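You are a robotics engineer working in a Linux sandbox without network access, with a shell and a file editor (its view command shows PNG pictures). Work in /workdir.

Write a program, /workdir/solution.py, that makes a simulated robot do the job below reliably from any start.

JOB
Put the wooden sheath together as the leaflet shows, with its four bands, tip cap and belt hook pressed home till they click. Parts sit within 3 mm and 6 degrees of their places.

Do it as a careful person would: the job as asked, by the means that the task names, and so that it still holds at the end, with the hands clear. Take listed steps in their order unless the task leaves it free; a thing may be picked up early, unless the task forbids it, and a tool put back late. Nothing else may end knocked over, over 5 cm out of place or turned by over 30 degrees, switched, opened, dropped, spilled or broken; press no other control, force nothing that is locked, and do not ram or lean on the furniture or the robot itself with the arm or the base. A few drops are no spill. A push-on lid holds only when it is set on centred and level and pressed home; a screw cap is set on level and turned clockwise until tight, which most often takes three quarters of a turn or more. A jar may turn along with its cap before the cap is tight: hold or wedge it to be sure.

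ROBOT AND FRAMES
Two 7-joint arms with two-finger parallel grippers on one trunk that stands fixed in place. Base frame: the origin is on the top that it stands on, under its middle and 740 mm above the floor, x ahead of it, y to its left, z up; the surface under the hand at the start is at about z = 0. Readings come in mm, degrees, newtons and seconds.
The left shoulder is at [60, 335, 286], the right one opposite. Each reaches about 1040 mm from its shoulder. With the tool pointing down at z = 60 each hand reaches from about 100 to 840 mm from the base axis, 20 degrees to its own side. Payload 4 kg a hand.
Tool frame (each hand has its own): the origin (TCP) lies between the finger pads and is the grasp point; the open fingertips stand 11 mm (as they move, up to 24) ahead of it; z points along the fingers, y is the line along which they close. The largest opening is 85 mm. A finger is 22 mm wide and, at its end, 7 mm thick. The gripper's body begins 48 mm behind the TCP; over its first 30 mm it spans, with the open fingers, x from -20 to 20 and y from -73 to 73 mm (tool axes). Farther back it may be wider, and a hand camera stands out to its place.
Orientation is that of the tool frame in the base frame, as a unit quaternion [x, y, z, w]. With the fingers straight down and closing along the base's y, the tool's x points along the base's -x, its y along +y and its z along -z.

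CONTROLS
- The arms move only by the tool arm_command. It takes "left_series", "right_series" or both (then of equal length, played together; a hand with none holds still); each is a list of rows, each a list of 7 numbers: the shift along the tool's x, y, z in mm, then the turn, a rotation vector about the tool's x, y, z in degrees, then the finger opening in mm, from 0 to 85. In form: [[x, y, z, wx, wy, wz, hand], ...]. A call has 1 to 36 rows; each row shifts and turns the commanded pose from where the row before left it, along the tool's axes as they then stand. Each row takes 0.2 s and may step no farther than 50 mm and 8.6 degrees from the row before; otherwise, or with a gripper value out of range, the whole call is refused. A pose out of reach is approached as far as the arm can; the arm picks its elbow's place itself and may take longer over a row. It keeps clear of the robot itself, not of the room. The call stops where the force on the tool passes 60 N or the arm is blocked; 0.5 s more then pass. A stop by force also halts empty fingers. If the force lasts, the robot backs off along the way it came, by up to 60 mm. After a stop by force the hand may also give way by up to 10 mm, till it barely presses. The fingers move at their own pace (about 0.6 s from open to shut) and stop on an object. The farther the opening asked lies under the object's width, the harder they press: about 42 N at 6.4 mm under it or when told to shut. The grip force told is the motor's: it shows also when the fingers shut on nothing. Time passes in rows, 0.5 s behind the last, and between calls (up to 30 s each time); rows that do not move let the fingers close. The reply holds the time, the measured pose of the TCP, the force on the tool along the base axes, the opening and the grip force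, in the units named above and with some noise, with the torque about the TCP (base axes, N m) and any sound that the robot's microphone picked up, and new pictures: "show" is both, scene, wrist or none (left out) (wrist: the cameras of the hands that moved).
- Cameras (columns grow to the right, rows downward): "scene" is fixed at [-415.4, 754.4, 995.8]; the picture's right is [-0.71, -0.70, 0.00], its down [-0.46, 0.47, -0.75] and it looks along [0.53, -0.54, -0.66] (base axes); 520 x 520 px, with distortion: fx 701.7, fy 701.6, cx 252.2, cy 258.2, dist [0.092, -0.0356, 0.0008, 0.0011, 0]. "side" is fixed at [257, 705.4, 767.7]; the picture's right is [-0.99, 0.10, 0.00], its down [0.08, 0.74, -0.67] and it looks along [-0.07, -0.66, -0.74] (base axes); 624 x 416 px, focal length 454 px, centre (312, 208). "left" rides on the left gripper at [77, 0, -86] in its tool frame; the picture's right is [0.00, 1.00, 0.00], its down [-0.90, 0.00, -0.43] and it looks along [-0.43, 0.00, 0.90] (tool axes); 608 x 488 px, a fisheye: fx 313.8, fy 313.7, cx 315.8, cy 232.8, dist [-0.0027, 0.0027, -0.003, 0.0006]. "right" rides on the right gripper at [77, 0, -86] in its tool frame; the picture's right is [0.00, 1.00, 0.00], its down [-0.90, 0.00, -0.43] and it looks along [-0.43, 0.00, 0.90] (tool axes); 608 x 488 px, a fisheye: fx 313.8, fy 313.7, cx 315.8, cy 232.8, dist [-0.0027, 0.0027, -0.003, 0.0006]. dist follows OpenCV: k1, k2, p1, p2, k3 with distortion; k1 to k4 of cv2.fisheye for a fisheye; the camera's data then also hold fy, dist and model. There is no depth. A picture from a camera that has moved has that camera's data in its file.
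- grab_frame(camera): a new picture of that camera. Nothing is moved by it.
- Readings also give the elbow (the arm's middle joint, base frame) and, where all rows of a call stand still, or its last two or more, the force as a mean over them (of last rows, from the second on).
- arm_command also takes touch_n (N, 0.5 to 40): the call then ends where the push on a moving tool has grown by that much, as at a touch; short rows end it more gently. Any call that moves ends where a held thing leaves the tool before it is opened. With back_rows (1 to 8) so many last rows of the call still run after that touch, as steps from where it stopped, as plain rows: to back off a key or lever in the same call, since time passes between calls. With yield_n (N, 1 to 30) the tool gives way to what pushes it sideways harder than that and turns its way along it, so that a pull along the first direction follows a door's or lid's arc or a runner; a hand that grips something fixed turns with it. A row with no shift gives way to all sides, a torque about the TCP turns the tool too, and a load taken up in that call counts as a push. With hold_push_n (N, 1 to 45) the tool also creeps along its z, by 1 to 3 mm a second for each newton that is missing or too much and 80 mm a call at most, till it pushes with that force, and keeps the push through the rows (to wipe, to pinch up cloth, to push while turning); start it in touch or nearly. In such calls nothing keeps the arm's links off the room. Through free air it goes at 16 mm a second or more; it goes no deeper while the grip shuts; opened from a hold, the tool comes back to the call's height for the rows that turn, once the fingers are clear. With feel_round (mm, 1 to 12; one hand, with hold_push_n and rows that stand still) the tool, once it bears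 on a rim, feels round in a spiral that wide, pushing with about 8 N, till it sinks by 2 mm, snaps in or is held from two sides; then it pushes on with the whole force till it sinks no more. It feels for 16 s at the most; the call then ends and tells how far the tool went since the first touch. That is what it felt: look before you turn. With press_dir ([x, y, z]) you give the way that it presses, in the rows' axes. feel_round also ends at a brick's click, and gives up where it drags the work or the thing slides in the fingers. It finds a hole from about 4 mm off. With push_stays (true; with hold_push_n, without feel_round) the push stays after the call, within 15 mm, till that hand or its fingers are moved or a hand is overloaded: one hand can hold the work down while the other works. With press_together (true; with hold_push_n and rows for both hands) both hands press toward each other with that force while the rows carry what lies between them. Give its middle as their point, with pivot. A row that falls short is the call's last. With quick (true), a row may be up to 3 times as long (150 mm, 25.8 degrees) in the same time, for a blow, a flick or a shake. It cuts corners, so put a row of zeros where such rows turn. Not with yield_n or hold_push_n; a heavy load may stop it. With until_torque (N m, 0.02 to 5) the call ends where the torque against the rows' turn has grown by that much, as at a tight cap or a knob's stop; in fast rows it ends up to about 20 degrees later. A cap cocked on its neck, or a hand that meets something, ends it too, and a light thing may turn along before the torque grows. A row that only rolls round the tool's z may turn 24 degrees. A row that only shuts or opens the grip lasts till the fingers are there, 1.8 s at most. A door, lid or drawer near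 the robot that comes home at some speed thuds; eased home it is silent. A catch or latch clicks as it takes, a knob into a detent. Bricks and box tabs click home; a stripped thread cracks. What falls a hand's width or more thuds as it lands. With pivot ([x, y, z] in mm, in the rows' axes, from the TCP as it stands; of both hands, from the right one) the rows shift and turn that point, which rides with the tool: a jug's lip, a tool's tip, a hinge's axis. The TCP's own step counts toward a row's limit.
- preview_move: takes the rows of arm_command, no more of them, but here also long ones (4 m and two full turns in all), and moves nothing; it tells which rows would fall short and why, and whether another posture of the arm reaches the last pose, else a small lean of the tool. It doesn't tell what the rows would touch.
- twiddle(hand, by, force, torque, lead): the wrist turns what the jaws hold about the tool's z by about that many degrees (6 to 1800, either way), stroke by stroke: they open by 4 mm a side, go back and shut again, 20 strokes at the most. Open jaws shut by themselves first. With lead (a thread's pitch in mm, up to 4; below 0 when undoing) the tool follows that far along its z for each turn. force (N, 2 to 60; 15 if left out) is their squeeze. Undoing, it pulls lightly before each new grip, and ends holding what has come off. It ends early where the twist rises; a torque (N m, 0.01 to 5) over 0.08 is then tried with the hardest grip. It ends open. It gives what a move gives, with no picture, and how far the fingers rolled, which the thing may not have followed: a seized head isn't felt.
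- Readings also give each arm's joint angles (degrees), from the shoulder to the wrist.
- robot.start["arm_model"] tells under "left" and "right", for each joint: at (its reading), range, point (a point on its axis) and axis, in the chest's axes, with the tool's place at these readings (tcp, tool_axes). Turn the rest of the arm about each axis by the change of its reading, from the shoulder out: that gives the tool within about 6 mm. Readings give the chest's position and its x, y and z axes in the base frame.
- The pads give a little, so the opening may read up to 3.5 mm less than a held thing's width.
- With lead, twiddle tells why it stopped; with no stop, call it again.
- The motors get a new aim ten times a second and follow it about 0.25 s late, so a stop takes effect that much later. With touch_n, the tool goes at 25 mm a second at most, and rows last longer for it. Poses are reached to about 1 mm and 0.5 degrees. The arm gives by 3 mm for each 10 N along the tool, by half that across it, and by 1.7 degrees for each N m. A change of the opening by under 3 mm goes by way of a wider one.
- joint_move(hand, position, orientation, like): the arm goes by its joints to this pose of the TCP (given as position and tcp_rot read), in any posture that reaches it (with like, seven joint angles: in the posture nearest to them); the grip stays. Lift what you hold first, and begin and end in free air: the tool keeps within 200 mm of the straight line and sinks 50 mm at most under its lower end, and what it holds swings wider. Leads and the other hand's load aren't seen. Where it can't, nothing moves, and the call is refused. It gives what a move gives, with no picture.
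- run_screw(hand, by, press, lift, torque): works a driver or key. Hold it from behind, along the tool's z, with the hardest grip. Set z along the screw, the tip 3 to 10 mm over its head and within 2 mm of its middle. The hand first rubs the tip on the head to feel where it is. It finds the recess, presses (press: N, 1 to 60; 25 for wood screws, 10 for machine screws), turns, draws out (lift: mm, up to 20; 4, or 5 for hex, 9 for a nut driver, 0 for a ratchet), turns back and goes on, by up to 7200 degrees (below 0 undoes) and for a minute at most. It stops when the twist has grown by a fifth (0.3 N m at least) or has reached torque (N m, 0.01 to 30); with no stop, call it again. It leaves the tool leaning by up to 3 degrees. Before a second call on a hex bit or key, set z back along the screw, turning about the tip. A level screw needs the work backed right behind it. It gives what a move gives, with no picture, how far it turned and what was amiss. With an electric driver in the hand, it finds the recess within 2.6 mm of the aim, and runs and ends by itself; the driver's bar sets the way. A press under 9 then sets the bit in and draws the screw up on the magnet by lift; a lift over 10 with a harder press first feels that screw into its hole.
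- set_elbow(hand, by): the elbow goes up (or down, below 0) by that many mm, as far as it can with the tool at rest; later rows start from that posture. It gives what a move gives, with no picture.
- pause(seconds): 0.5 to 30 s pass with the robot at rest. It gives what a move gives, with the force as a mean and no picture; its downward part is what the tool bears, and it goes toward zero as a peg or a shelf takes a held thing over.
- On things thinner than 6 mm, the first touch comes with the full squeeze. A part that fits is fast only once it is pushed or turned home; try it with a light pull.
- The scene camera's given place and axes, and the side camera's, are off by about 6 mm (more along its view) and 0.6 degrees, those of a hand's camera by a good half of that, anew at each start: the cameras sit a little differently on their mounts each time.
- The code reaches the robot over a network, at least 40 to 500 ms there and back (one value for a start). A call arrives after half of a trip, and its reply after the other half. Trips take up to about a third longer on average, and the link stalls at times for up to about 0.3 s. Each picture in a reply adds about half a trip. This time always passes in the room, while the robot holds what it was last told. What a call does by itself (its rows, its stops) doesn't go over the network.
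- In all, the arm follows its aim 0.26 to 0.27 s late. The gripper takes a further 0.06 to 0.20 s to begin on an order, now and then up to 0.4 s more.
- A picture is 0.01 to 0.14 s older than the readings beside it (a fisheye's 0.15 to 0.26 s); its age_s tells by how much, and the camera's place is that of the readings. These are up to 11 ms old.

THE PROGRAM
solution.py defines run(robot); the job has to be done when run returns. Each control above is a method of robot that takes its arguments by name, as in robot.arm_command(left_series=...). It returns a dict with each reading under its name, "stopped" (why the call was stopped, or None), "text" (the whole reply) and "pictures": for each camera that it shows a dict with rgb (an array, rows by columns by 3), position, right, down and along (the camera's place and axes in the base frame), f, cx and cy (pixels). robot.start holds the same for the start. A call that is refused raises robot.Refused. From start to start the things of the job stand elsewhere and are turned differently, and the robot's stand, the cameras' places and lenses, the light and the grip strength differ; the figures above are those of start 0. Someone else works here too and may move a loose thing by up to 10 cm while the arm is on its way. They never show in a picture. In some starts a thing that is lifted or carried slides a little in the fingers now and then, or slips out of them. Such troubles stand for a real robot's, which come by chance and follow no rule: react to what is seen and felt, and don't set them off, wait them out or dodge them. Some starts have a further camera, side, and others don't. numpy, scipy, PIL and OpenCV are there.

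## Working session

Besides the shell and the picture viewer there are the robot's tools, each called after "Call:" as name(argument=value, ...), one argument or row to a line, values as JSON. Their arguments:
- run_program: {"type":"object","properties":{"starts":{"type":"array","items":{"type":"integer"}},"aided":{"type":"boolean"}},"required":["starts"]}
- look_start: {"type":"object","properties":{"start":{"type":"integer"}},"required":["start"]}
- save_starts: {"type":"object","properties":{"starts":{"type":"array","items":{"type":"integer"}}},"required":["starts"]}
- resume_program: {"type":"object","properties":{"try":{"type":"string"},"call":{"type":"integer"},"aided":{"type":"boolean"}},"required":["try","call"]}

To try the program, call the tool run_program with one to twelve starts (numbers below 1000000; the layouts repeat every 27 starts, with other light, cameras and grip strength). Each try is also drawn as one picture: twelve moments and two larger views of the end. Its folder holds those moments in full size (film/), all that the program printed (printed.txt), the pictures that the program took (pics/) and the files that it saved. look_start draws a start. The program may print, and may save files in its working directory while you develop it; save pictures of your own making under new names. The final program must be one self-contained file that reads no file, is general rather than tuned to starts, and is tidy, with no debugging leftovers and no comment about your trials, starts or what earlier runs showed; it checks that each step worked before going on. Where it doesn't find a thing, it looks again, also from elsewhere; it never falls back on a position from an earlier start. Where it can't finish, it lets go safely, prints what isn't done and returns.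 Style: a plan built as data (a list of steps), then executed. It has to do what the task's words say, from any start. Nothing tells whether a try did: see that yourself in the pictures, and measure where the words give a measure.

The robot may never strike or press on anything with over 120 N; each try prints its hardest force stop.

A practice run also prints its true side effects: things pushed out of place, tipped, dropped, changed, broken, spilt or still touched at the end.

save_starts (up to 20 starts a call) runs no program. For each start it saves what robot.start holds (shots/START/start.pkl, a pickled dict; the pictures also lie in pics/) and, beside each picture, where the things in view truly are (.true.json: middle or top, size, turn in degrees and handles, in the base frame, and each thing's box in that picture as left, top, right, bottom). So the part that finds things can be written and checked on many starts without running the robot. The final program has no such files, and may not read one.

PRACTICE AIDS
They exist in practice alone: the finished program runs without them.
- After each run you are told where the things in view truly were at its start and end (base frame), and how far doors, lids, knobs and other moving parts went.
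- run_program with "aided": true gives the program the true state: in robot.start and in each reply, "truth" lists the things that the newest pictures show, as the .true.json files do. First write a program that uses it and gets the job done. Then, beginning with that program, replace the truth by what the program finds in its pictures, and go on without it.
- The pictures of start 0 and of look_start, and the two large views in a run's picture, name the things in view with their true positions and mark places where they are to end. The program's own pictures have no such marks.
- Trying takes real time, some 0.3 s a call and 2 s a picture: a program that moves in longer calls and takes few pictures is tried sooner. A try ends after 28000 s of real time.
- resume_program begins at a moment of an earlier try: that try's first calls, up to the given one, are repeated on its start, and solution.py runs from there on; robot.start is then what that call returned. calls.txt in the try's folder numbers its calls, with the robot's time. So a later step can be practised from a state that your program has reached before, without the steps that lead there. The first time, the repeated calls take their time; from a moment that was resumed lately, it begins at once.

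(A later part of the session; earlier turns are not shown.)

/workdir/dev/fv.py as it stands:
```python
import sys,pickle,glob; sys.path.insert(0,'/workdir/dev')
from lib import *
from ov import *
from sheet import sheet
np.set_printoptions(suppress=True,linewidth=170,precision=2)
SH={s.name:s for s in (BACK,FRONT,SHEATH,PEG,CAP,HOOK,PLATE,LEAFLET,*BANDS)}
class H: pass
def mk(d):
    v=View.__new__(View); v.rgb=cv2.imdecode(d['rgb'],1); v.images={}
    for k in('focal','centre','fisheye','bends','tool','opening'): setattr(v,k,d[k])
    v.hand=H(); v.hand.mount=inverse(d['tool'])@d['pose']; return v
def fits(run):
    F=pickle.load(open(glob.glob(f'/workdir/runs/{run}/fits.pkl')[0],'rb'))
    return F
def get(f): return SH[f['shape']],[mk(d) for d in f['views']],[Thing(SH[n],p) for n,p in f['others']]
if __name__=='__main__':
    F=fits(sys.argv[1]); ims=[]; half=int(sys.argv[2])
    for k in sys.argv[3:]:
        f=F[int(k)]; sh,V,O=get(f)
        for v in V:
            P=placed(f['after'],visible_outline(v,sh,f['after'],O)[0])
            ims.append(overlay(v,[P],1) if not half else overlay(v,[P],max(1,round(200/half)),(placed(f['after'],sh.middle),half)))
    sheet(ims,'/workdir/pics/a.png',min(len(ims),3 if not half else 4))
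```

```bash
cd /workdir && cat src/70_handling.py src/75_joining.py
```

```text
# ---------------------------------------------------------------- taking things up and putting them down

@dataclass(eq=False)
class Grasp:
    """A hand with one of a thing's holds, where the thing has a certain pose."""
    hand: Hand
    hold: Hold
    pose: np.ndarray
    opening: float = WIDE_OPEN
    cost: float = 0.0

    @property
    def tool(self):
        return self.pose @ self.hold.pose


def grasp_costs(bench, room, hand, tools, width):
    """What it costs to have a hand at each tool pose, round something so wide, and how far to open it there."""
    costs, openings = np.full(len(tools), np.inf), np.full(len(tools), width + 16)
    able = np.flatnonzero((tools[:, 2, 2] < -0.48) & (np.abs(tools[:, 2, 1]) < 0.6))
    able = able[room.in_reach(hand.side, tools[able]) & room.in_reach(hand.side, shift(z=HOVER) @ tools[able])]
    effort = strain(hand.side, tools[able]) + 0.3 * (hand is not bench.active)
    marks = circle(60, 3) @ np.eye(2, 3)
    for other, tool, price in bench.setbacks:
        effort += price * (other is hand) * (norm(placed(tools[able], marks) - placed(tool, marks)).max(-1) < 25)
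    for slack, price, if_close in ((16, 0.0, 3.0), (8, 1.0, 1.5)) if len(able) else ():
        narrow, wide, body = room.hand_gaps(tools[able], width + slack, width)
        cost = np.where((narrow > 0.2) & (body > 2), effort + price + if_close * (wide < 0) + ramp(body, 20, 0), np.inf)
        better = cost < costs[able]
        costs[able[better]], openings[able[better]] = cost[better], width + slack
    return costs, openings


def grasp_table(bench, room, shape, poses, pairs=None):
    """The easiest grasp for each hand and hold (the rows) at each of some poses (the columns), with the other arm parked."""
    turned, table = np.array(poses)[:, None] @ np.array(shape.twins), []
    for hand, hold in pairs or itertools.product(bench.hands, HOLDS[shape]):
        tools = (turned @ hold.pose).reshape(-1, 4, 4)
        costs, openings = grasp_costs(bench, room, hand, tools, hold.width)
        across = np.isfinite(costs) & (hand.side * wrist_of(tools)[:, 1] < 0)
        if across.any():
            gaps = bench.parked_arms[hand.other].gap(hand.side, shift(z=HOVER) @ tools[across], hold.width + 16)
            costs[across] += np.where(gaps > 10, 2 * ramp(gaps, 50, 10), np.inf)
        costs, openings = costs.reshape(turned.shape[:2]), openings.reshape(turned.shape[:2])
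        table.append([Grasp(hand, hold, turned[i, j], openings[i, j], costs[i, j] + hold.cost / 2) for i, j in enumerate(costs.argmin(1))])
    return table


def costs_of(grasps):
    return np.vectorize(lambda grasp: grasp.cost, otypes=[float])(grasps)


def ends_at(bench, thing, goals):
    """For each hand and hold, the easiest grasp with which a thing can be left at one of some poses."""
    ends = [min(row, key=lambda grasp: grasp.cost) for row in grasp_table(bench, bench.room(thing), thing.shape, goals)]
    return [replace(end, cost=np.inf) if end.hold.rough else end for end in ends]


def stations(room, shape, count=5):
    """Poses on clear parts of the table's middle at which a thing may be put down for a while."""
    grid = table_grid((420, 0), 240, 30).reshape(-1, 3)
    clear = cv2.distanceTransform((room.heights[0] == 0).astype(np.uint8), cv2.DIST_L2, 3)[tuple((grid[:, :2] - room.CORNER).astype(int).T)]
    worth = np.minimum(clear, 70) - 0.08 * norm(grid - (380, 0, 0)) - 1000 * (room.wall_gap(grid) < 150)
    rests, poses = [], []
    for rest in (rest @ shift(*shape.middle) @ look @ shift(*-shape.middle) for rest in shape.rests for look in shape.looks):
        if not any(np.allclose((rest @ twin)[2], other[2]) for twin in shape.twins for other in rests):
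            rests.append(rest)
    for _ in range(count):
        spot = grid[worth.argmax()]
        worth -= 500 * (norm(grid - spot) < 110)
        poses += [shift(*spot) @ turn(z=yaw) @ rest for rest in rests for yaw in YAWS[::2]]
    poses = np.array(poses)
    return poses[room.gap(placed(poses, shape.skin)) > -0.5]


def plan_move(bench, thing, ends):
    """The grasp to take a thing with and the one to leave it with: one of its ends, or a station on the way there. None if there is no way."""
    room = bench.room(thing)
    for graze in (0, 2, 4):
        takes = [row[0] for row in grasp_table(bench, bench.room(thing, graze), thing.shape, [thing.pose])]
        if np.isfinite(costs_of(takes).min()):
            break
    else:
        return None
    puts, values = list(ends), costs_of(ends)
    if (costs_of(takes) + values).min() > 7 and len(poses := stations(room, thing.shape)):
        table = grasp_table(bench, room, thing.shape, poses)
        costs = costs_of(table)
        for _ in range(4):
            by_way_of = costs + (costs + values[:, None]).min(0) + 3
            for row in np.flatnonzero(by_way_of.min(1) < values):
                values[row], puts[row] = by_way_of[row].min(), table[row][by_way_of[row].argmin()]
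    totals = costs_of(takes) + values
    return None if np.isinf(totals.min()) else (takes[totals.argmin()], puts[totals.argmin()])


def close_on(bench, hand, thing, hold):
    """Come down on a thing from over it and grip it."""
    tool = thing.pose @ hold.pose
    if hand.move(shift(z=16) @ tool, 10, touch_n=5) or hand.settle(shift(z=15) @ tool, 1.0) or hand.move(shift(z=1.5) @ tool, 5, touch_n=5):
        bench.setbacks.append((hand, tool, 5))
        raise Trouble(f"the fingers met something on their way to the {thing.shape.name}")
    hand.settle(tool, 0.7)
    hand.grip(0.0)
    if abs(hand.width - hold.width + 0.5) > 2.5:
        if not mix_up(bench, thing, hand.width - hold.width) and not thing.carrier:
            thing.lose()
        raise Trouble(f"the fingers hold {hand.width:.0f} mm of the {thing.shape.name}, not {hold.width:.0f}")


def mix_up(bench, thing, excess):
    """A band that is a size or two off in the fingers is another of the bands; tells whether the two were swapped."""
    size = BANDS.index(thing.shape) - round(excess / 5) if thing.shape in BANDS else -1
    if not 0 <= size < len(BANDS) or thing.carrier or (other := bench.brass[size]).carrier or other is thing:
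        return False
    thing.seat, thing.lost, other.seat, other.lost = other.seat, other.lost, thing.seat, thing.lost
    return True


def take(bench, thing, grasp):
    """Look at a thing from close over it and grip it; the fingers centre it."""
    hand, thing.pose = grasp.hand, grasp.pose
    hand.opening = grasp.opening
    bench.hover(hand, grasp.tool)
    confirm(bench, thing, hand.picture())
    moved = norm(thing.middle - placed(grasp.pose, thing.shape.middle))
    if moved > 10:
        raise Trouble(f"the {thing.shape.name} has shifted")
    if moved > 2:
        hand.move(shift(z=HOVER) @ thing.pose @ grasp.hold.pose)
    close_on(bench, hand, thing, grasp.hold)
    thing.ride(hand)
    thing.seat = from_six(to_six(thing.seat @ grasp.hold.pose) * (1, 0, 1, 0, 1, 0)) @ inverse(grasp.hold.pose)
    hand.load, hand.gripped, hand.grasp = thing, hand.width, grasp


def lift(hand, by):
    if hand.rise(min(by, 6.0), 3) or hand.rise(by - 6, 12, still=1) or not hand.has_load():
        raise Trouble(f"the {hand.load.shape.name} did not come up")


def look_in_hand(bench, hand, views):
    """Find how a thing sits in the fingers, in which it may have slid or tipped."""
    thing = hand.load
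    others = [other for other in bench.known() if other.carrier and other is not thing]
    pose, support = fit(thing.shape, thing.pose, views, (0.5, 0.03, 0.1, 0.03, 1.0, 0.1), others=others, axes=hand.tool)
    if not hand.has_load() or (support < 0.25 and thing.shape is not PEG):
        raise Trouble(f"the {thing.shape.name} does not sit in the fingers as it should")
    if support > 0.3:
        thing.pose = pose


def let_go(hand, opening, carrier=None):
    hand.grip(opening)
    thing, hand.load = hand.load, None
    thing.ride(carrier)


def put_down(bench, grasp):
    hand, thing, pose = grasp.hand, grasp.hand.load, grasp.pose.copy()
    if thing is bench.body:
        pose[2, 3] = rest_height(bench, thing)
    tool = pose @ inverse(thing.seat)
    bench.hover(hand, tool)
    if hand.move(shift(z=3) @ tool, 10, touch_n=4):
        raise Trouble(f"the {thing.shape.name} met something on its way down")
    hand.settle(shift(z=2.5) @ tool, 1.0)
    hand.move(shift(z=-1 if thing is bench.body else -0.3) @ tool, 0.7, touch_n=6 if thing.shape.colour == "wood" else 2)
    let_go(hand, grasp.opening)
    thing.pose = pose
    hand.rise(HOVER, 12)


def fetch(bench, thing, ends):
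    """Get a thing into a hand, held as one of its ends needs, which is given; on the way it may be put down and taken anew."""
    for _ in range(12):
        if not (move := plan_move(bench, thing, ends)):
            break
        first, last = move
        try:
            take(bench, thing, first)
        except NoWay:
            continue
        lift(first.hand, HOVER)
        if last in ends:
            return last
        put_down(bench, last)
    bench.blocked = thing
    raise Trouble(f"no way was found to move the {thing.shape.name}")


def carry(bench, thing, goals):
    put_down(bench, fetch(bench, thing, ends_at(bench, thing, goals)))


def stow(bench, hand):
    """Put the held thing down on a clear part of the table."""
    room, shape = bench.room(hand.load), hand.load.shape
    grasps = grasp_table(bench, room, shape, stations(room, shape), [(hand, hand.grasp.hold)])[0]
    put_down(bench, min(grasps, key=lambda grasp: grasp.cost))


def places_apart(bench, thing, other, distance):
    """The nearest free poses for a thing that are at least this far from another thing."""
    room, steps, skin = bench.room(thing), table_grid((0, 0), 180, 15).reshape(-1, 3), thinned(thing.shape.skin, 8)
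    poses = np.array([shift(*step + thing.middle) @ turn(z=yaw) @ shift(*-thing.middle) @ thing.pose for step in steps for yaw in (0, -20, 20)])
    skins = placed(poses, skin)
    free = (room.gap(skins) > -0.5) & (room.wall_gap(skins).min(1) > 100) & (norm(skins - other.middle).min(1) > distance)
    effort = norm(skins - placed(thing.pose, skin)).max(1) + 0.6 * norm(skins.mean(1) - (400, 0, 0))
    return poses[free][np.argsort(effort[free])[:12]]


def make_room(bench):
    """Move the nearest thing that can be moved away from one that the fingers cannot get at."""
    gaps = {thing: norm(placed(thing.pose, thing.shape.skin) - bench.blocked.middle).min()
            for thing in bench.known(bench.blocked) if not thing.carrier and thing is not bench.plate}
    for thing in sorted(gaps, key=gaps.get):
        if gaps[thing] < 70 and len(goals := places_apart(bench, thing, bench.blocked, max(gaps[thing] + 25, 50))):
            if plan_move(bench, thing, ends_at(bench, thing, goals)):
                return carry(bench, thing, goals)
# ---------------------------------------------------------------- pegs, front and hook: what goes in from above

PEG_SEATS = [shift(x, y, 12) for x, y in HOLES]
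FRONT_SEAT = shift(z=BACK_HEIGHT)
HOOK_SEAT = shift(SLOT_X, 0, BACK_HEIGHT + SLOT_Z)


def sink(bench, hand, seat, depth, force):
    """Lower the held part into its seat on the body; where it lands on a rim, try a little aside, and at last feel round."""
    tool = bench.body.pose @ seat @ inverse(hand.load.seat)

    def is_in():
        if not hand.has_load():
            raise Trouble(f"the {hand.load.shape.name} slipped out of the fingers")
        return hand.tool[2, 3] - tool[2, 3] < 2.5

    if hand.move(shift(z=depth + 4) @ tool, 8, touch_n=4):
        raise Trouble(f"the {hand.load.shape.name} met something over its place")
    for aside in [(0, 0), *circle(1.0, 5)[[0, 2, 4, 1, 3]], (0, 0)]:
        hand.rise(max(tool[2, 3] + depth + 2 - hand.tool[2, 3], 0), 2)
        hand.settle(shift(*aside, depth + 2) @ tool, 0.35)
        hand.rise(-depth - 3, 1.5, touch_n=force / 2)
        if is_in():
            return
    down = [float(value) for value in -hand.tool[2, :3]]
    bench.rig.play({hand: hand.tool[None]}, still=2, hold_push_n=force, feel_round=4, press_dir=down)
    if not is_in():
        hand.rise(depth + 6, 5)
        raise Trouble(f"the {hand.load.shape.name} did not go in")


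def bring_over(bench, thing, seats, aside=0.0):
    """Fetch a part, bring it over the easiest of some seats and look at it and the body from there; gives grasp and seat."""
    locate(bench, bench.body, thing)
    end = fetch(bench, thing, ends_at(bench, thing, [bench.body.pose @ seat for seat in seats]))
    on_body = inverse(bench.body.pose) @ end.pose
    tools = [bench.body.pose @ shift(y=side * aside) @ on_body @ inverse(thing.seat) for side in (1, -1)]
    if not aside or not bench.go(end.hand, shift(z=HOVER) @ tools[1]):
        bench.hover(end.hand, tools[0])
    view = end.hand.picture()
    look_in_hand(bench, end.hand, [view])
    confirm(bench, bench.body, view)
    return end, on_body


def free_holes(bench):
    taken = [peg.seat[:3, 3] for peg in bench.pegs if peg.carrier is bench.body]
    return [seat for seat in PEG_SEATS if all(norm(seat[:3, 3] - place) > 5 for place in taken)]


def count_pegs(bench):
    """Look slantwise at the back, so that a peg's dark top shows beside its hole, and note which holes have one."""
    view, body = look_at_body(bench, 30), bench.body
    tops = placed(body.pose @ np.array(PEG_SEATS), prism(circle(1.2, 6), 6.5, 6.5))
    for seat, top, dark in zip(PEG_SEATS, tops, view.sample(view.share("dark"), tops).mean(1)):
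        there = [peg for peg in bench.pegs if not peg.lost and norm(peg.middle - top.mean(0)) < 10]
        if there and dark < 0.25 and view.shows(top).all():
            there[0].lose()
        elif not there and dark > 0.7 and (lost := missing(bench.pegs)):
            lost[0].carrier, lost[0].seat, lost[0].lost = body, seat, False


def set_peg(bench):
    """Put one more peg in: first those that stand about on the back, last those that lie or have to be looked for."""
    peg = min((peg for peg in bench.pegs if peg.carrier is not bench.body), key=lambda peg: (peg.lost, peg.lost or -peg.middle[2]))
    if peg.lost:
        count_pegs(bench)
    if peg.carrier is bench.body:
        return
    end, seat = bring_over(bench, peg, free_holes(bench))
    sink(bench, end.hand, seat, 7, 8)
    let_go(end.hand, end.opening, bench.body)
    peg.seat = seat
    end.hand.rise(HOVER, 12)


def set_front(bench):
    count_pegs(bench)
    if free_holes(bench):
        raise Trouble("a peg does not stand in its hole")
    end, seat = bring_over(bench, bench.front, [FRONT_SEAT], aside=65)
    end.hand.move(shift(z=HOVER) @ bench.body.pose @ seat @ inverse(bench.front.seat), 15)
    sink(bench, end.hand, seat, 9, 8)
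    let_go(end.hand, end.opening, bench.body)
    end.hand.rise(HOVER, 12)
    bench.body.shape = SHEATH
    bench.things = [thing for thing in bench.things if thing.carrier is not bench.body]
    confirm(bench, bench.body, end.hand.picture())


def press_down(hand, force):
    """Press down gently with up to this force and ease off again."""
    hand.rise(-12, 0.7, touch_n=force)
    hand.rise(max(hand.reading("force")[2], 0) / 3, 0.7)


def set_hook(bench):
    end, seat = bring_over(bench, bench.hook, [HOOK_SEAT])
    hand, hook, clicks = end.hand, bench.hook, bench.rig.clicks
    sink(bench, hand, seat, 9, 8)
    if bench.rig.clicks == clicks:
        press_down(hand, 10)
    let_go(hand, end.opening, bench.body)
    hook.seat = seat
    hook.clicked = hook.home = bench.rig.clicks > clicks
    hand.rise(HOVER, 12)


def press_hook(bench):
    """Press on the hook's back with the shut fingers."""
    look_over(bench)
    hook, room = bench.hook, bench.room()
    if hook.carrier is not bench.body:
        return
    tools = np.array([grip_pose(placed(hook.pose, (0, 0, 19)), yaw, lean, 0) for yaw in YAWS for lean in (0, -15, 15)])
    costs = np.array([grasp_costs(bench, room, hand, tools, 0)[0] + 3 * (1 + tools[:, 2, 2]) for hand in bench.hands])
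    side, i = np.unravel_index(costs.argmin(), costs.shape)
    hand = bench.hands[side]
    hand.opening = 0.0
    bench.hover(hand, tools[i])
    confirm(bench, bench.body, hand.picture())
    hand.settle(shift(z=2) @ tools[i], 0.7, 10)
    clicks = bench.rig.clicks
    press_down(hand, 12 if hook.clicked else 20)
    hand.rise(HOVER, 12)
    hook.clicked = hook.home = hook.clicked or bench.rig.clicks > clicks
    if not hook.home:
        hook.ride(None)
        raise Trouble("the belt hook did not click home")
```

```bash
cd /workdir && cat src/80_banding.py src/90_plan.py
```

```text
# ---------------------------------------------------------------- bands and cap: one hand holds the sheath, the other slides them on

TIP_X, TIP_Z = 335.0, 9.9
# For each part: where its origin is when it is home (x, z), how far its leading edge is ahead of that, and where the sheath is held.
BRASS_SEATS = {BANDS[0]: (77.5, 14.2, 7.5, 42), BANDS[1]: (142.5, 13.3, 7.5, 106), BANDS[2]: (207.5, 12.4, 7.5, 166),
               BANDS[3]: (267.5, 11.5, 7.5, 166), CAP: (315.0, 10.6, 0.0, 166)}
BALANCED_X = 106        # held nearer to the mouth than this, the sheath tips in the fingers
WAITING_X = 180.0       # where the first band is left while the sheath is taken anew by its mouth
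LIFTS = 14.0, 45.0


def holder_hold(x):
    """The hand leans toward the mouth, away from the other one."""
    return Hold(low_corner(x, 1.5, 0, WORK_LEAN, wood_width(x)), wood_width(x))


def stand_costs(bench, room, holder, poses):
    """What it costs to work on the sheath at each of some poses, with this hand holding it and the arms not crossed."""
    needs = [(holder, holder_hold(x).pose, wood_width(x)) for x in (42, 106, 166)]
    places = [(shape, x, z + 1.5) for shape, (x, z, _, _) in BRASS_SEATS.items()] + [(BANDS[0], TIP_X + 25, TIP_Z + LIFTS[1])]
    needs += [(holder.other, shift(x, 0, z) @ HOLDS[shape][0].pose, HOLDS[shape][0].width) for shape, x, z in places]
    askew = np.abs(wrap(heading(poses) + 90 * holder.side))
    costs = np.where(askew < 50, askew / 100 + np.abs(wrap(heading(poses) - heading(bench.body.pose))) / 150, np.inf)
    for hand, tool, _ in needs:
        able = np.flatnonzero(np.isfinite(costs))
        costs[able[~room.in_reach(hand.side, poses[able] @ tool) | (wrist_of(poses[able] @ tool)[:, 0] < 180)]] = np.inf
    able = np.flatnonzero(np.isfinite(costs))
    costs[able[room.gap(placed(poses[able], thinned(SHEATH.skin, 12))) < -2]] = np.inf
    for hand, tool, width in needs:
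        able = np.flatnonzero(np.isfinite(costs))
        costs[able] += grasp_costs(bench, room, hand, poses[able] @ tool, width)[0] / 3
    return costs + norm(placed(poses, SHEATH.middle[None])[:, 0] - bench.body.middle) / 500


def find_holder(bench):
    """The hand that is to hold the sheath; where the two hands cannot work well on it as it lies, it is first carried elsewhere."""
    body = bench.body
    for _ in range(3):
        locate(bench, body)
        room, holder = bench.room(body), bench.hands[int(heading(body.pose) > 0)]
        here = stand_costs(bench, room, holder, body.pose[None])[0]
        if np.isfinite(here) and bench.stand_chosen:
            return holder
        spots, yaws = table_grid((460, 0), 260, 20).reshape(-1, 3), np.arange(-180, 180, 10)
        poses = np.array([shift(*spot) for spot in spots])[:, None] @ np.array([turn(z=yaw) @ SHEATH.rests[0] for yaw in yaws])
        poses = poses.reshape(-1, 4, 4)
        costs = np.min([stand_costs(bench, room, hand, poses) for hand in bench.hands], 0)
        bench.stand_chosen = True
        if np.isinf(min(here, costs.min())):
            break
        if here > costs.min() + 0.8:
            carry(bench, body, [poses[i] for i in np.argsort(costs)[:8] if costs[i] < costs.min() + 0.3])
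    raise Trouble("no place was found where both hands can work on the sheath")


def grasp_at(bench, hand, thing, hold):
    """The grasp of a thing where it lies on the table, be it the sheath or a part on it."""
    costs, openings = grasp_costs(bench, bench.room(bench.body), hand, (thing.pose @ hold.pose)[None], hold.width)
    return Grasp(hand, hold, thing.pose, openings[0], costs[0])


def place_on_sheath(bench, part):
    return (inverse(bench.body.pose) @ part.pose)[:3, 3]


def slide(bench, worker, x, z, y=0.0, **how):
    """Move the held part to a place on the sheath; tells whether it was stopped."""
    return worker.move(bench.body.pose @ shift(x, y, z) @ inverse(worker.load.seat), **how)


def check_loads(bench):
    if not all(hand.has_load() for hand in bench.hands):
        raise Trouble("something slipped out of the fingers")


def slide_along(bench, worker, x, z):
    """Slide the held part along the sheath; where it catches on an edge, back off and try a little to the side."""
    part = worker.load
    way = np.sign(x - place_on_sheath(bench, part)[0])
    for dy, dz in ((0, 0), (0, 1), (1, 0.5), (-1, 0.5), (0, -1), (0, 2), (2, 0), (-2, 0), (0, -2), (0, 3.5), (0, -3.5)):
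        if dy or dz:
            slide(bench, worker, place_on_sheath(bench, part)[0] - 4 * way, z + dz, dy, step=2)
        stopped = slide(bench, worker, x, z + dz, dy, step=5, touch_n=5)
        check_loads(bench)
        if not stopped or (x - place_on_sheath(bench, part)[0]) * way < 1:
            return
    raise Trouble(f"the {part.shape.name} is stuck on the sheath")


def shove(bench, worker, force):
    """Push the held part toward the mouth till it resists with this force, or pull if that is below 0; tells whether it resisted."""
    worker.ease()
    way = -np.sign(force) * bench.body.pose[:3, 0]
    stopped = worker.move(shift(*(1.3 * abs(force) + (10 if force > 0 else 3)) * way) @ worker.tool, 0.8, touch_n=abs(force))
    check_loads(bench)
    return bool(stopped)


def push_home(bench, worker):
    """Press the held part against its seat till it clicks, and let go of it; one that has clicked before need only stand a light pull."""
    part, rig, clicks = worker.load, bench.rig, bench.rig.clicks
    x, z, _, _ = BRASS_SEATS[part.shape]
    if place_on_sheath(bench, part)[0] > x + 5:
        slide_along(bench, worker, x + 4, z)
    for force in (6, 9):
        if rig.clicks == clicks:
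            shove(bench, worker, force)
        if rig.clicks > clicks or (part.clicked and shove(bench, worker, -3)):
            let_go(worker, worker.width + 12, bench.body)
            part.seat, part.clicked, part.home = shift(x, 0, z), True, True
            return


def on_sheath(bench, part, margin=10.0):
    if part not in bench.brass:
        return False
    x, y, z = place_on_sheath(bench, part)
    return 60 < x < TIP_X - margin and abs(y) < 10 and abs(z - 12) < 10


def lay_down(bench):
    """Lower the sheath gently to where it lay, together with the part that a hand may hold on it, and draw both hands clear."""
    body, hands = bench.body, [hand for hand in bench.hands if hand.load is bench.body or on_sheath(bench, hand.load)]
    floor = 1.8 if any(hand.load is not body for hand in hands) else rest_height(bench, body)
    back = np.clip((body.carrier.grasp.pose - body.pose)[:2, 3], -10, 10)
    for aside, stop, step in ((back, floor + 4, 6.0), ((0, 0), floor - 1, 0.7)):
        gripped_at = placed(inverse(body.pose), body.carrier.tool[:3, 3])[0]
        move = np.r_[aside, min(stop - placed(body.pose, (gripped_at, 0, 0))[2], -0.01)]
        steps = np.linspace(0, move, int(np.ceil(norm(move) / step)) + 1)[1:]
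        if bench.rig.play({hand: np.array([shift(*each) @ hand.tool for each in steps]) for hand in hands}, touch_n=7):
            break
    body.ride(None)
    for hand in sorted(hands, key=lambda hand: hand.load is body):
        if (part := hand.load) is body:
            let_go(hand, hand.width + 12)
        else:
            let_go(hand, hand.width + 12, body)
            part.seat = shift(max(part.seat[0, 3], BRASS_SEATS[part.shape][0]), 0, BRASS_SEATS[part.shape][1])
    body.pose = shift(*body.pose[:2, 3], floor) @ turn(z=heading(body.pose))
    rise_together(bench, [hand for hand in bench.hands if hand in hands or not hand.load], HOVER, 12)


def rise_together(bench, hands, by, step):
    heights = np.linspace(0, by, int(np.ceil(by / step)) + 1)[1:]
    bench.rig.play({hand: np.array([shift(z=z) @ hand.tool for z in heights]) for hand in hands}, still=1)


def thread(bench, part):
    """Bring a band or the cap over the tip of the lifted sheath, and home if the holding hand leaves room for that."""
    body = bench.body
    locate(bench, part)
    holder = find_holder(bench)
    worker, hold = holder.other, HOLDS[part.shape][0]
    x, z, lead, held_at = BRASS_SEATS[part.shape]
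    ends = [Grasp(hand, each, part.pose, cost=0.0 if (hand, each) == (worker, hold) else np.inf)
            for hand, each in itertools.product(bench.hands, HOLDS[part.shape])]
    fetch(bench, part, ends)
    before_tip = shift(TIP_X + lead + 12, 0, TIP_Z)
    bench.hover(worker, shift(z=LIFTS[1]) @ body.pose @ before_tip @ hold.pose)
    room = bench.room(body)
    low = shift(z=LIFTS[0]) @ body.pose @ before_tip
    clear = room.gap(placed(low, part.shape.skin)) > 3 and min(room.hand_gaps(low @ hold.pose, hold.width, hold.width)) > 3
    take(bench, body, grasp_at(bench, holder, body, holder_hold(max(held_at, BALANCED_X))))
    lift(holder, LIFTS[0] if clear else LIFTS[1])
    if worker.move(body.pose @ before_tip @ inverse(part.seat), 10, still=1, touch_n=5):
        raise Trouble(f"the {part.shape.name} met something before the tip")
    views = [holder.picture(), worker.picture()]
    look_in_hand(bench, holder, views)
    look_in_hand(bench, worker, views[1:])
    worker.settle(body.pose @ shift(TIP_X + lead + 4, 0, TIP_Z) @ inverse(part.seat), step=5)
    slide_along(bench, worker, TIP_X + lead - 6, TIP_Z)
    if lead:
        slide_along(bench, worker, TIP_X + lead - 16, z + 0.3)
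    if held_at < BALANCED_X:
        slide_along(bench, worker, WAITING_X, z + 0.3)
    else:
        push_home(bench, worker)
    lay_down(bench)


def take_both(bench, part, held_at, height):
    """Take hold of the sheath and of a part that is on it, and lift them; gives the hand that has the part."""
    body, holder = bench.body, find_holder(bench)
    worker, hold = holder.other, HOLDS[part.shape][0]
    look_over(bench)
    if part.carrier is not body:
        raise Trouble(f"the {part.shape.name} is not on the sheath")
    take(bench, body, grasp_at(bench, holder, body, holder_hold(held_at)))
    worker.grasp = grasp_at(bench, worker, part, hold)
    worker.opening = worker.grasp.opening
    bench.hover(worker, worker.grasp.tool)
    close_on(bench, worker, part, hold)
    part.ride(worker)
    worker.load, worker.gripped = part, worker.width
    rise_together(bench, bench.hands, height, min(height / 2, 6))
    check_loads(bench)
    return worker


def press(bench, part):
    """Press home a part that is on the sheath; one that will not click is taken off again."""
    x, z, _, held_at = BRASS_SEATS[part.shape]
    worker = take_both(bench, part, held_at, 1.5)
    push_home(bench, worker)
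    if not part.home:
        slide_along(bench, worker, max(x + 4, WAITING_X), z)
    lay_down(bench)
    if not part.home:
        take_off(bench, part)


def take_off(bench, part):
    """A part fits only one way round, which does not show; so put it aside, to be threaded the next way."""
    _, z, lead, held_at = BRASS_SEATS[part.shape]
    worker = take_both(bench, part, max(held_at, BALANCED_X), LIFTS[1])
    slide_along(bench, worker, TIP_X + lead + 15, z)
    lay_down(bench)
    stow(bench, worker)
    part.pose = part.pose @ part.shape.looks[-1 - part.turnings % 2]
    part.clicked, part.turnings = False, part.turnings + 1


def brass_along(view, pose, xs):
    """How much the sheath's top looks like brass at some places along it: yellow, or striped by reflections."""
    heights = np.interp(xs, (77, 325), (29.5, 22))
    strip = placed(pose, [np.c_[xs, np.full(len(xs), y), heights] for y in range(-8, 9, 2)])
    tones = np.array([view.sample(np.ascontiguousarray(tone), strip).mean(0) for tone in view.tones])
    stripes = ramp(norm(np.gradient(tones, xs, axis=1).T), 0.03, 0.07)
    return np.maximum(stripes, view.sample(view.share("brass"), strip).mean(0))


def look_over(bench):
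    """Find where along the sheath each brass part is, and whether the hook stands in its slot."""
    body, view, xs = bench.body, look_at_body(bench), np.arange(50, 400, 0.5)
    brass = brass_along(view, body.pose, xs)
    for part in [part for part in bench.brass[::-1] if part.carrier is body]:
        (x, z, lead, _), half = BRASS_SEATS[part.shape], round(np.ptp(part.shape.points[:, 0])) + 1
        match = np.convolve(brass, np.r_[np.full(6, -1 / 12), np.full(2 * half + 1, 0.5 / half), np.full(6, -1 / 12)], "same")
        places = xs - part.shape.middle[0]
        best = np.where((places > x - 4) & (places - lead < TIP_X), match, 0).argmax()
        brass[max(best - half, 0):] = 0
        part.seat, part.home = shift(places[best], 0, z), part.home and places[best] < x + 3.5
        if match[best] < 0.25:
            part.lose()
    if bench.hook.carrier is body:
        right, high = (likeness(view, HOOK, shift(z=z) @ bench.hook.pose, 1)[0] for z in (0, 8))
        if right < max(high, 0.3):
            bench.hook.lose()
# ---------------------------------------------------------------- the plan

MOST_TRIES = 10     # of one step


@dataclass
class Step:
    name: str
    done: callable
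    action: callable
    tries: int = 0


def inspect(bench):
    look_over(bench)
    bench.inspected = all(part.home for part in (*bench.brass, bench.hook))


def make_plan(bench):
    """The leaflet's steps in their order, each with the test that tells whether it is done."""
    def pegs_in():
        return sum(peg.carrier is bench.body for peg in bench.pegs)

    plan = [Step("look the table over", lambda: bench.surveyed, survey)]
    plan += [Step(f"put peg {count} in", lambda count=count: pegs_in() >= count, set_peg) for count in (1, 2, 3, 4)]
    plan += [Step("lay the front on the pegs", lambda: bench.body.shape is SHEATH, set_front)]
    for part in bench.brass:
        plan += [Step(f"slide {part.shape.name} on", lambda part=part: part.carrier is bench.body, functools.partial(thread, part=part)),
                 Step(f"press {part.shape.name} home", lambda part=part: part.home, functools.partial(press, part=part))]
    return plan + [Step("put the belt hook in", lambda: bench.hook.carrier is bench.body, set_hook),
                   Step("press the belt hook home", lambda: bench.hook.home, press_hook),
                   Step("check the finished sheath", lambda: bench.inspected, inspect)]


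def note_drops(bench):
    """Account for what has slipped out of the fingers."""
    for hand in bench.hands:
        if hand.load:
            hand.grip(0.0)
        if hand.load and not hand.has_load():
            thing, hand.load = hand.load, None
            if on_sheath(bench, thing):
                thing.ride(bench.body)
            elif thing is bench.body and on_sheath(bench, hand.other.load):
                thing.ride(hand.other)
            else:
                thing.lose()


def set_aside(bench, hand):
    """Put the held thing back where it was taken from, or failing that down where it is."""
    try:
        put_down(bench, hand.grasp)
    except Trouble:
        thing = hand.load
        hand.rise(-max(placed(thing.pose, thing.shape.points)[:, 2].min(), 0), 5, touch_n=4)
        let_go(hand, min(hand.width + 14, WIDE_OPEN))
        thing.lose()
        hand.rise(HOVER, 12)


def free_hands(bench):
    """After trouble: leave on the table whatever the hands hold, and draw them clear."""
    note_drops(bench)
    for hand in bench.hands:
        if not hand.load:
            hand.grip(hand.opening or min(hand.width + 14, WIDE_OPEN))
            hand.rise(max(70 - hand.tool[2, 3], 0), 12)
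        elif on_sheath(bench, hand.load, -25) and not on_sheath(bench, hand.load):
            hand.move(shift(*35 * bench.body.pose[:3, 0]) @ hand.tool, 5, touch_n=10)
    if any(on_sheath(bench, hand.load) for hand in bench.hands):
        lay_down(bench)
    for hand in sorted(bench.hands, key=lambda hand: hand.load is not bench.body):
        if hand.load:
            set_aside(bench, hand)


def start_afresh(bench):
    """Trust no place any more, and look the table over again."""
    for thing in bench.known():
        if not thing.carrier:
            thing.lost = True
    bench.surveyed = bench.stand_chosen = False


def heed_pops(bench, pops):
    """A pop means that some part has come loose, so the parts are pressed again till a click has made up for it."""
    clicked = [part for part in (*bench.brass, bench.hook) if part.clicked]
    all_fast = bench.rig.clicks - bench.rig.pops == len(clicked)
    for part in clicked:
        part.home = all_fast or (part.home and bench.rig.pops == pops)
    bench.inspected &= bench.rig.pops == pops


def attempt(bench, name, action):
    """Tells whether an action went through without trouble."""
    try:
        action(bench)
    except Exception as trouble:
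        print(f"{name}: {trouble}")
        return False
    return True


def recover(bench, failures):
    """Get ready to try a step again, after so many failures in a row."""
    if not attempt(bench, "free the hands", free_hands):
        attempt(bench, "free the hands", free_hands)
    if bench.blocked and not attempt(bench, "make room", make_room):
        attempt(bench, "free the hands", free_hands)
    bench.blocked = None
    if failures % 3 == 0:
        start_afresh(bench)


def run(robot):
    bench, failures = Bench(robot), 0
    plan = make_plan(bench)
    while (step := next((step for step in plan if not step.done()), None)) and step.tries < MOST_TRIES:
        step.tries, pops = step.tries + 1, bench.rig.pops
        failures = 0 if attempt(bench, step.name, step.action) else failures + 1
        if failures:
            recover(bench, failures)
        heed_pops(bench, pops)
    for hand in bench.hands:
        hand.rise(max(150 - hand.tool[2, 3], 0))
    left = [step.name for step in plan if not step.done()]
    print("Not done: " + ", ".join(left) if left else "The sheath is put together.")
```

```bash
cd /workdir && cat dev/trace.py dev/ed.py dev/f.sh dev/rv.py dev/lo3.py; ls; ls dev
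```

```text
import pickle as _pk, time as _tm, os as _os, sys as _sys
from PIL import Image as _Im
np.set_printoptions(suppress=True, linewidth=200, precision=1, floatmode='fixed')
_LOG = open('trace.txt', 'w'); _N = [0]; _V = [0]; _B = [None]; _FITS = []; _RESUME = None; _PICS = {}; _HEARD = []; _VIEWS = []
_T = [0]; _CAP = [6, 1700]
class _Stop(BaseException): pass
def _log(*a, **k): print(*a, file=_LOG, flush=True, **k)
class _Rec:
    def __init__(s, r): s.r = r; s.start = r.start; s.Refused = r.Refused
    def __getattr__(s, n):
        f = getattr(s.r, n)
        def g(**kw):
            out = f(**kw); _N[0] += 1
            if n == 'arm_command':
                how = {k: v for k, v in kw.items() if 'series' not in k}
                extra = [l.replace('the force on the tool changed by as much as was asked', 'force').replace('stopped in ', '').split('; the commanded')[0][:200] for l in out['text'].split('\n') if not l.startswith(('left_', 'right_', 'chest', 'time', 'left joints', 'right joints')) and 'joints allow' not in l]
                for h in ('left', 'right'):
                    if h + '_series' in kw and (how or extra or _V[0]):
                        _log('     ', _N[0], h[0], np.array(out[h + '_position']), 'F', np.array(out.get(h + '_mean force', out[h + '_force'])), 'T', (100 * np.array(out[h + '_ft_torque'])).round().astype(int), 'w', out[h + '_gripper_width'], 'touch' * ('touch_n' in how), extra or '')
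            elif n == 'preview_move' and 'short' in out['text']: _log('      preview', out['text'][:150].replace('\n', ' '))
            if n == 'grab_frame': _PICS[id(out['pictures'][kw['camera']]['rgb'])] = _N[0]
            _HEARD.extend(f'{w.strip()}@{_N[0]}' for w in re.findall(r'heard:(.*)', out['text']))
            if out.get('truth'): s.truth = out['truth']
            return out
        return g
def _wrap(name, tell=lambda *a, **k: ''):
    f = globals()[name]
    def g(*a, **k):
        _log(f'  {name} @{_N[0]}', tell(*a, **k)); return f(*a, **k)
    globals()[name] = g
def _g(g): return f'{g.hand.name} lean {np.degrees(np.arcsin(-g.tool[2, 0])):.0f} w{g.hold.width:.0f} open {g.opening:.0f} cost {g.cost:.1f} at {g.tool[:3, 3]} yaw {to_stance(g.tool)[3]:.0f}'
_wrap('take', lambda b, t, g: t.shape.name + ' ' + _g(g)); _wrap('put_down', lambda b, g: _g(g)); _wrap('sink'); _wrap('free_hands'); _wrap('start_afresh'); _wrap('press_down'); _wrap('lay_down'); _wrap('take_off'); _wrap('stow'); _wrap('push_home'); _wrap('take_stock', lambda b, v: [t.shape.name for t in missing(b.things)])
_wrap('shove', lambda b, w, f: f'{f} from {place_on_sheath(b, w.load)}'); _wrap('slide_along', lambda b, w, x, z: f'{place_on_sheath(b, w.load)} -> {x} {z}')
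_settle = Hand.settle
def _s(h, goal, *a, **k):
    n = _N[0]; _settle(h, goal, *a, **k); _log(f'      settle x{_N[0] - n}', h.tool[:3, 3] - goal[:3, 3], to_six(h.tool @ inverse(goal))[3:])
Hand.settle = _s
_push = push_home
def push_home(*a):
    _V[0] = 1
    try: return _push(*a)
    finally: _V[0] = 0
_fit = fit
def fit(shape, pose, views, *a, **k):
    out = _fit(shape, pose, views, *a, **k); who = _sys._getframe(1).f_code.co_name
    if who not in ('recognise', 'find_leaflet', '<listcomp>'):
        ax = k.get('axes', pose); d = ax[:3, :3].T @ (placed(out[0], shape.middle) - placed(pose, shape.middle)); r = ax[:3, :3].T @ to_six(out[0] @ inverse(pose))[3:]
        _log(f'    fit#{len(_FITS)} {who} {shape.name} support {out[1]:.2f} d', d, r, 'at', placed(out[0], shape.middle), f'{heading(out[0]):.2f}', end=' ')
        T = getattr(_B[0].rig.robot, 'truth', None)
        if T:
            t = min(T, key=lambda t: norm(np.array(t['centre']) - placed(out[0], shape.middle))); _log('T', np.array(t['centre']).astype(int), int(t['yaw']), t['tilt'], end='')
        _log()
        _FITS.append(dict(who=who, shape=shape.name, before=pose, after=out[0], support=out[1], others=[(o.shape.name, o.pose) for o in k.get('others', ())], axes=ax,
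                          views=[dict(id=id(v), rgb=v.rgb, focal=v.focal, centre=v.centre, fisheye=v.fisheye, bends=v.bends, pose=v.pose, tool=v.tool, opening=v.opening) for v in views[:2]]))
    return out
_recognise = recognise
def recognise(views, shape, near, floor, others, *a):
    out = _recognise(views, shape, near, floor, others, *a)
    if shape in (PEG, HOOK): _log(f'    recognise {shape.name} @{_N[0]}', near, f'{out[0]:.2f}', placed(out[1], shape.middle), f'yaw {heading(out[1]):.0f} up {out[1][2, 2]:.0f}')
    return out
_visit = visit
def visit(bench, views, spots, shapes, floor, count):
    out = _visit(bench, views, spots, shapes, floor, count)
    if len(shapes) > 1:
        for r in out: _log('    found', np.array([100 * s for s, _ in r]).round().astype(int), placed(r[0][1], shapes[0].middle))
    return out
_picture = Hand.picture
def _p(h):
    v = _picture(h); _VIEWS.append((_N[0], h.name, v.tool, v.opening, h.mount)); return v
Hand.picture = _p
_calibrate = calibrate
def calibrate(h, *a):
    m = h.mount; g = _calibrate(h, *a); _log('    calibrate', h.name, len(a[0]), g, h.mount[:3, 3] - m[:3, 3], to_six(h.mount @ inverse(m))[3:] * 10); return g
_likeness = likeness
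def likeness(view, shape, pose, *a):
    out = _likeness(view, shape, pose, *a); who = _sys._getframe(2).f_code.co_name
    if who == 'look_over' and shape is HOOK: _log(f'      likeness {shape.name} {out[0]:.2f}')
    return out
_look_over = look_over
def look_over(b):
    _look_over(b); _log('    seats', np.array([p.seat[0, 3] - BRASS_SEATS[p.shape][0] for p in b.brass if p.carrier is b.body]))
_count_pegs = count_pegs
def count_pegs(b):
    _count_pegs(b); _log('    pegs', [p.carrier is b.body for p in b.pegs])
_SH = {s.name: s for s in (BACK, FRONT, SHEATH, PEG, CAP, HOOK, PLATE, LEAFLET, *BANDS)}
def _all(b): return [b.body, b.front, b.hook, *b.pegs, *b.brass, b.plate, b.leaflet]
def _save(b):
    A = _all(b)
    _pk.dump(dict(things=[(t.shape.name, t.seat, t.lost, t.home, A.index(t.carrier) if t.carrier in A else None, t in b.things) for t in A], mounts=[h.mount for h in b.hands], openings=[h.opening for h in b.hands], active=b.hands.index(b.active)), open(f'state_{_N[0]}.pkl', 'wb'))
def _load(b, f):
    S = _pk.load(open(f, 'rb')); A = _all(b); _N[0] = int(f.split('_')[-1][:-4])
    for t, (n, seat, lost, home, c, _) in zip(A, S['things']): t.shape, t.seat, t.lost, t.home, t.clicked, t.carrier = _SH[n], seat, lost, home, home, None if c is None else A[c]
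    b.things = [t for t, s in zip(A, S['things']) if s[-1]]; b.note_leaflet(b.leaflet.pose); b.rig.clicks = sum(t.home for t in A); b.stand_chosen = any(t.carrier is b.body for t in b.brass); b.surveyed = True; b.active = b.hands[S['active']]
    for h, m, o in zip(b.hands, S['mounts'], S['openings']): h.mount, h.opening = m, o
_make_plan = make_plan
def make_plan(bench):
    _B[0] = bench
    if _RESUME: _load(bench, _RESUME)
    plan = _make_plan(bench)
    for step in plan:
        def act(b, step=step, f=step.action):
            _log(f'== {step.name} @{_N[0]} t={b.rig.reply["time"]:.0f} cpu={_tm.process_time():.0f}')
            if b.surveyed: _save(b)
            try: f(b)
            except Exception as e:
                _log('  TROUBLE', e, f'@{_N[0]}'); _T[0] += 1
                if not isinstance(e, Trouble): import traceback; _log(traceback.format_exc())
                if _T[0] > _CAP[0]: print(step.name, e, 'ABORT'); raise _Stop
                raise
            if b.rig.reply["time"] > _CAP[1]: print(step.name, 'ABORT by time'); raise _Stop
        step.action = act
    return plan
_run = run
def run(robot):
    if _RESUME:
        robot.start.setdefault('pictures', {})
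        if not all(h in robot.start['pictures'] for h in ('left', 'right')):
            for h in ('left', 'right'): robot.start['pictures'][h] = _pk.load(open('/workdir/shots/0/start.pkl', 'rb'))['pictures'][h]
    try: _run(_Rec(robot))
    except _Stop: pass
    finally:
        import cv2 as _c
        seen = {}
        for F in _FITS:
            for v in F['views']: v['rgb'] = seen.setdefault(id(v['rgb']), _c.imencode('.png', v['rgb'])[1])
        _pk.dump(_FITS, open('fits.pkl', 'wb')); _pk.dump((_VIEWS, {h.name: h.mount for h in _B[0].hands}), open('views.pkl', 'wb')); print('cpu', round(_tm.process_time()), 'heard', ' '.join(_HEARD))
def sub(f, a, b, n=1):
    s = open(f'/workdir/src/{f}.py').read(); assert s.count(a) >= 1, (f, a); open(f'/workdir/src/{f}.py', 'w').write(s.replace(a, b) if n == 0 else s.replace(a, b, n))
def cut(f, a, b, new):
    s = open(f'/workdir/src/{f}.py').read(); i = s.index(a); j = s.index(b, i + 1) if b else len(s); open(f'/workdir/src/{f}.py', 'w').write(s[:i] + new + s[j:])
f () 
{ 
    sed "s/\['head pan[^]]*\]'\]//; s/, 'head pan[^]]*\]'//" runs/033_start$1/trace.txt | awk -v a=$2 -v b=$3 '{ if (match($0,/@[0-9]+/)) n=substr($0,RSTART+1,RLENGTH-1)+0; else if ($1 ~ /^[0-9]+$/) n=$1+0 } n>=a && n<=b' | cut -c1-165
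}
show () 
{ 
    grep -B$3 -A$4 -m$5 "$2" runs/033_start$1/trace.txt | sed "s/'head pan[^]]*\]'//" | grep -v "settle\|recognise" | cut -c1-160
}
import sys,glob,pickle,json; sys.path.insert(0,'/workdir/dev')
from fv import *
from PIL import Image
def run_views(run,a=0,b=10**9):
    d='/workdir/runs/'+run; V,M=pickle.load(open(d+'/views.pkl','rb'))
    fs=sorted((f for f in glob.glob(d+'/pics/*.png') if not f.split('/')[-1].startswith('000')),key=lambda f:int(f.split('/')[-1].split('_')[0]))
    out={}
    for f,(n,name,tool,opening,mount) in zip(fs,V):
        assert name in f
        if a<=n<=b:
            p=json.load(open(f[:-4]+'.json')); p['rgb']=np.array(Image.open(f).convert('RGB')); h=H(); h.tool,h.width,h.mount,h.name=tool,opening,mount if n>120 else M[name],name
            out[n]=View(p,h)
    return out
if __name__=='__main__':
    V=run_views(sys.argv[1],int(sys.argv[2]),int(sys.argv[3])); ims=[]
    for n,v in V.items():
        if len(sys.argv)>4 and str(n) not in sys.argv[4:]: continue
        im=v.rgb.copy(); cv2.putText(im,str(n),(4,20),0,.7,(0,255,255),2); ims.append(im)
    sheet(ims,'/workdir/pics/a.png',4,scale=.8)
from lo import *
xs=np.arange(50,400,.5)
def brass_along(view,pose,xs):
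    heights = np.interp(xs, (77, 325), (29.5, 22))
    strip = placed(pose, [np.c_[xs, np.full(len(xs), y), heights] for y in range(-10, 11, 2)])
    red, yellow, light = (tone - np.median(tone[:, :500]) for tone in (view.sample(np.ascontiguousarray(t), strip) for t in view.tones))
    brass = np.maximum(ramp(yellow, 0.04, 0.16), ramp(red, -0.04, -0.1) * ramp(light, 0, 0.1) * grown(ramp(yellow, .1, .2), 12))
    return closed(brass.astype(np.float32), 3).mean(0)
ims=[]
for n,k,v,pose,O,l in looks('03[0-3]_*'):
    brass=brass_along(v,pose,xs); b0=brass.copy()
    cnt=len(l[7:-1].split()); out=[]
    for shape in (*BANDS,CAP)[:cnt][::-1]:
        (x,z,lead,_),half=BRASS_SEATS[shape],round(np.ptp(shape.points[:,0]))
        match = np.convolve(brass, np.r_[np.full(6, -1 / 12), np.full(2 * half + 1, 0.5 / half), np.full(6, -1 / 12)], "same")
        places=xs-shape.middle[0]; best=np.where((places>x-4)&(places-lead<335),match,0).argmax(); brass[max(best-half,0):]=0
        out.insert(0,(round(places[best]-x,1),round(match[best],2)))
    print(n,k,l[6:],' '.join(f'{a}({b:.2f})' for a,b in out))
build.sh
dev
mont.py
pics
runs
shots
solution.py
src
start0
trace.txt
a1.py
a2.py
a3.py
a4.py
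ba0.py
ba1.py
base0.py
base1.py
bz.py
c1.py
c2.py
c3.py
c4.py
c5.py
cam0.py
collect.py
ds.py
e1.py
e10.py
e11.py
e12.py
e13.py
e2.py
e3.py
e4.py
e5.py
e6.py
e7.py
e8.py
e9.py
ed.py
f.sh
fit0.py
fit1.py
fv.py
h0.py
halves.pkl
hz.py
j0.py
k0.py
k1.py
k3.py
kin.py
lay.py
lf.py
lib.py
lo.py
lo2.py
lo3.py
m1.py
m2.py
mounts.pkl
mounts2.pkl
ov.py
p1.py
p10.py
p2.py
p3.py
p4.py
p5.py
p6.py
p7.py
p8.py
p9.py
plates.pkl
q1.py
q2.py
q3.py
q4.py
r1.py
r2.py
r3.py
refine.py
rv.py
sheet.py
small.pkl
src_031
st.py
stub.py
t1.py
t2.py
t3.py
t4.py
trace.py
w0.py
x1.py
x2.py
x3.py
z1.py
z2.py
z3.py
z4.py
z5.py
```

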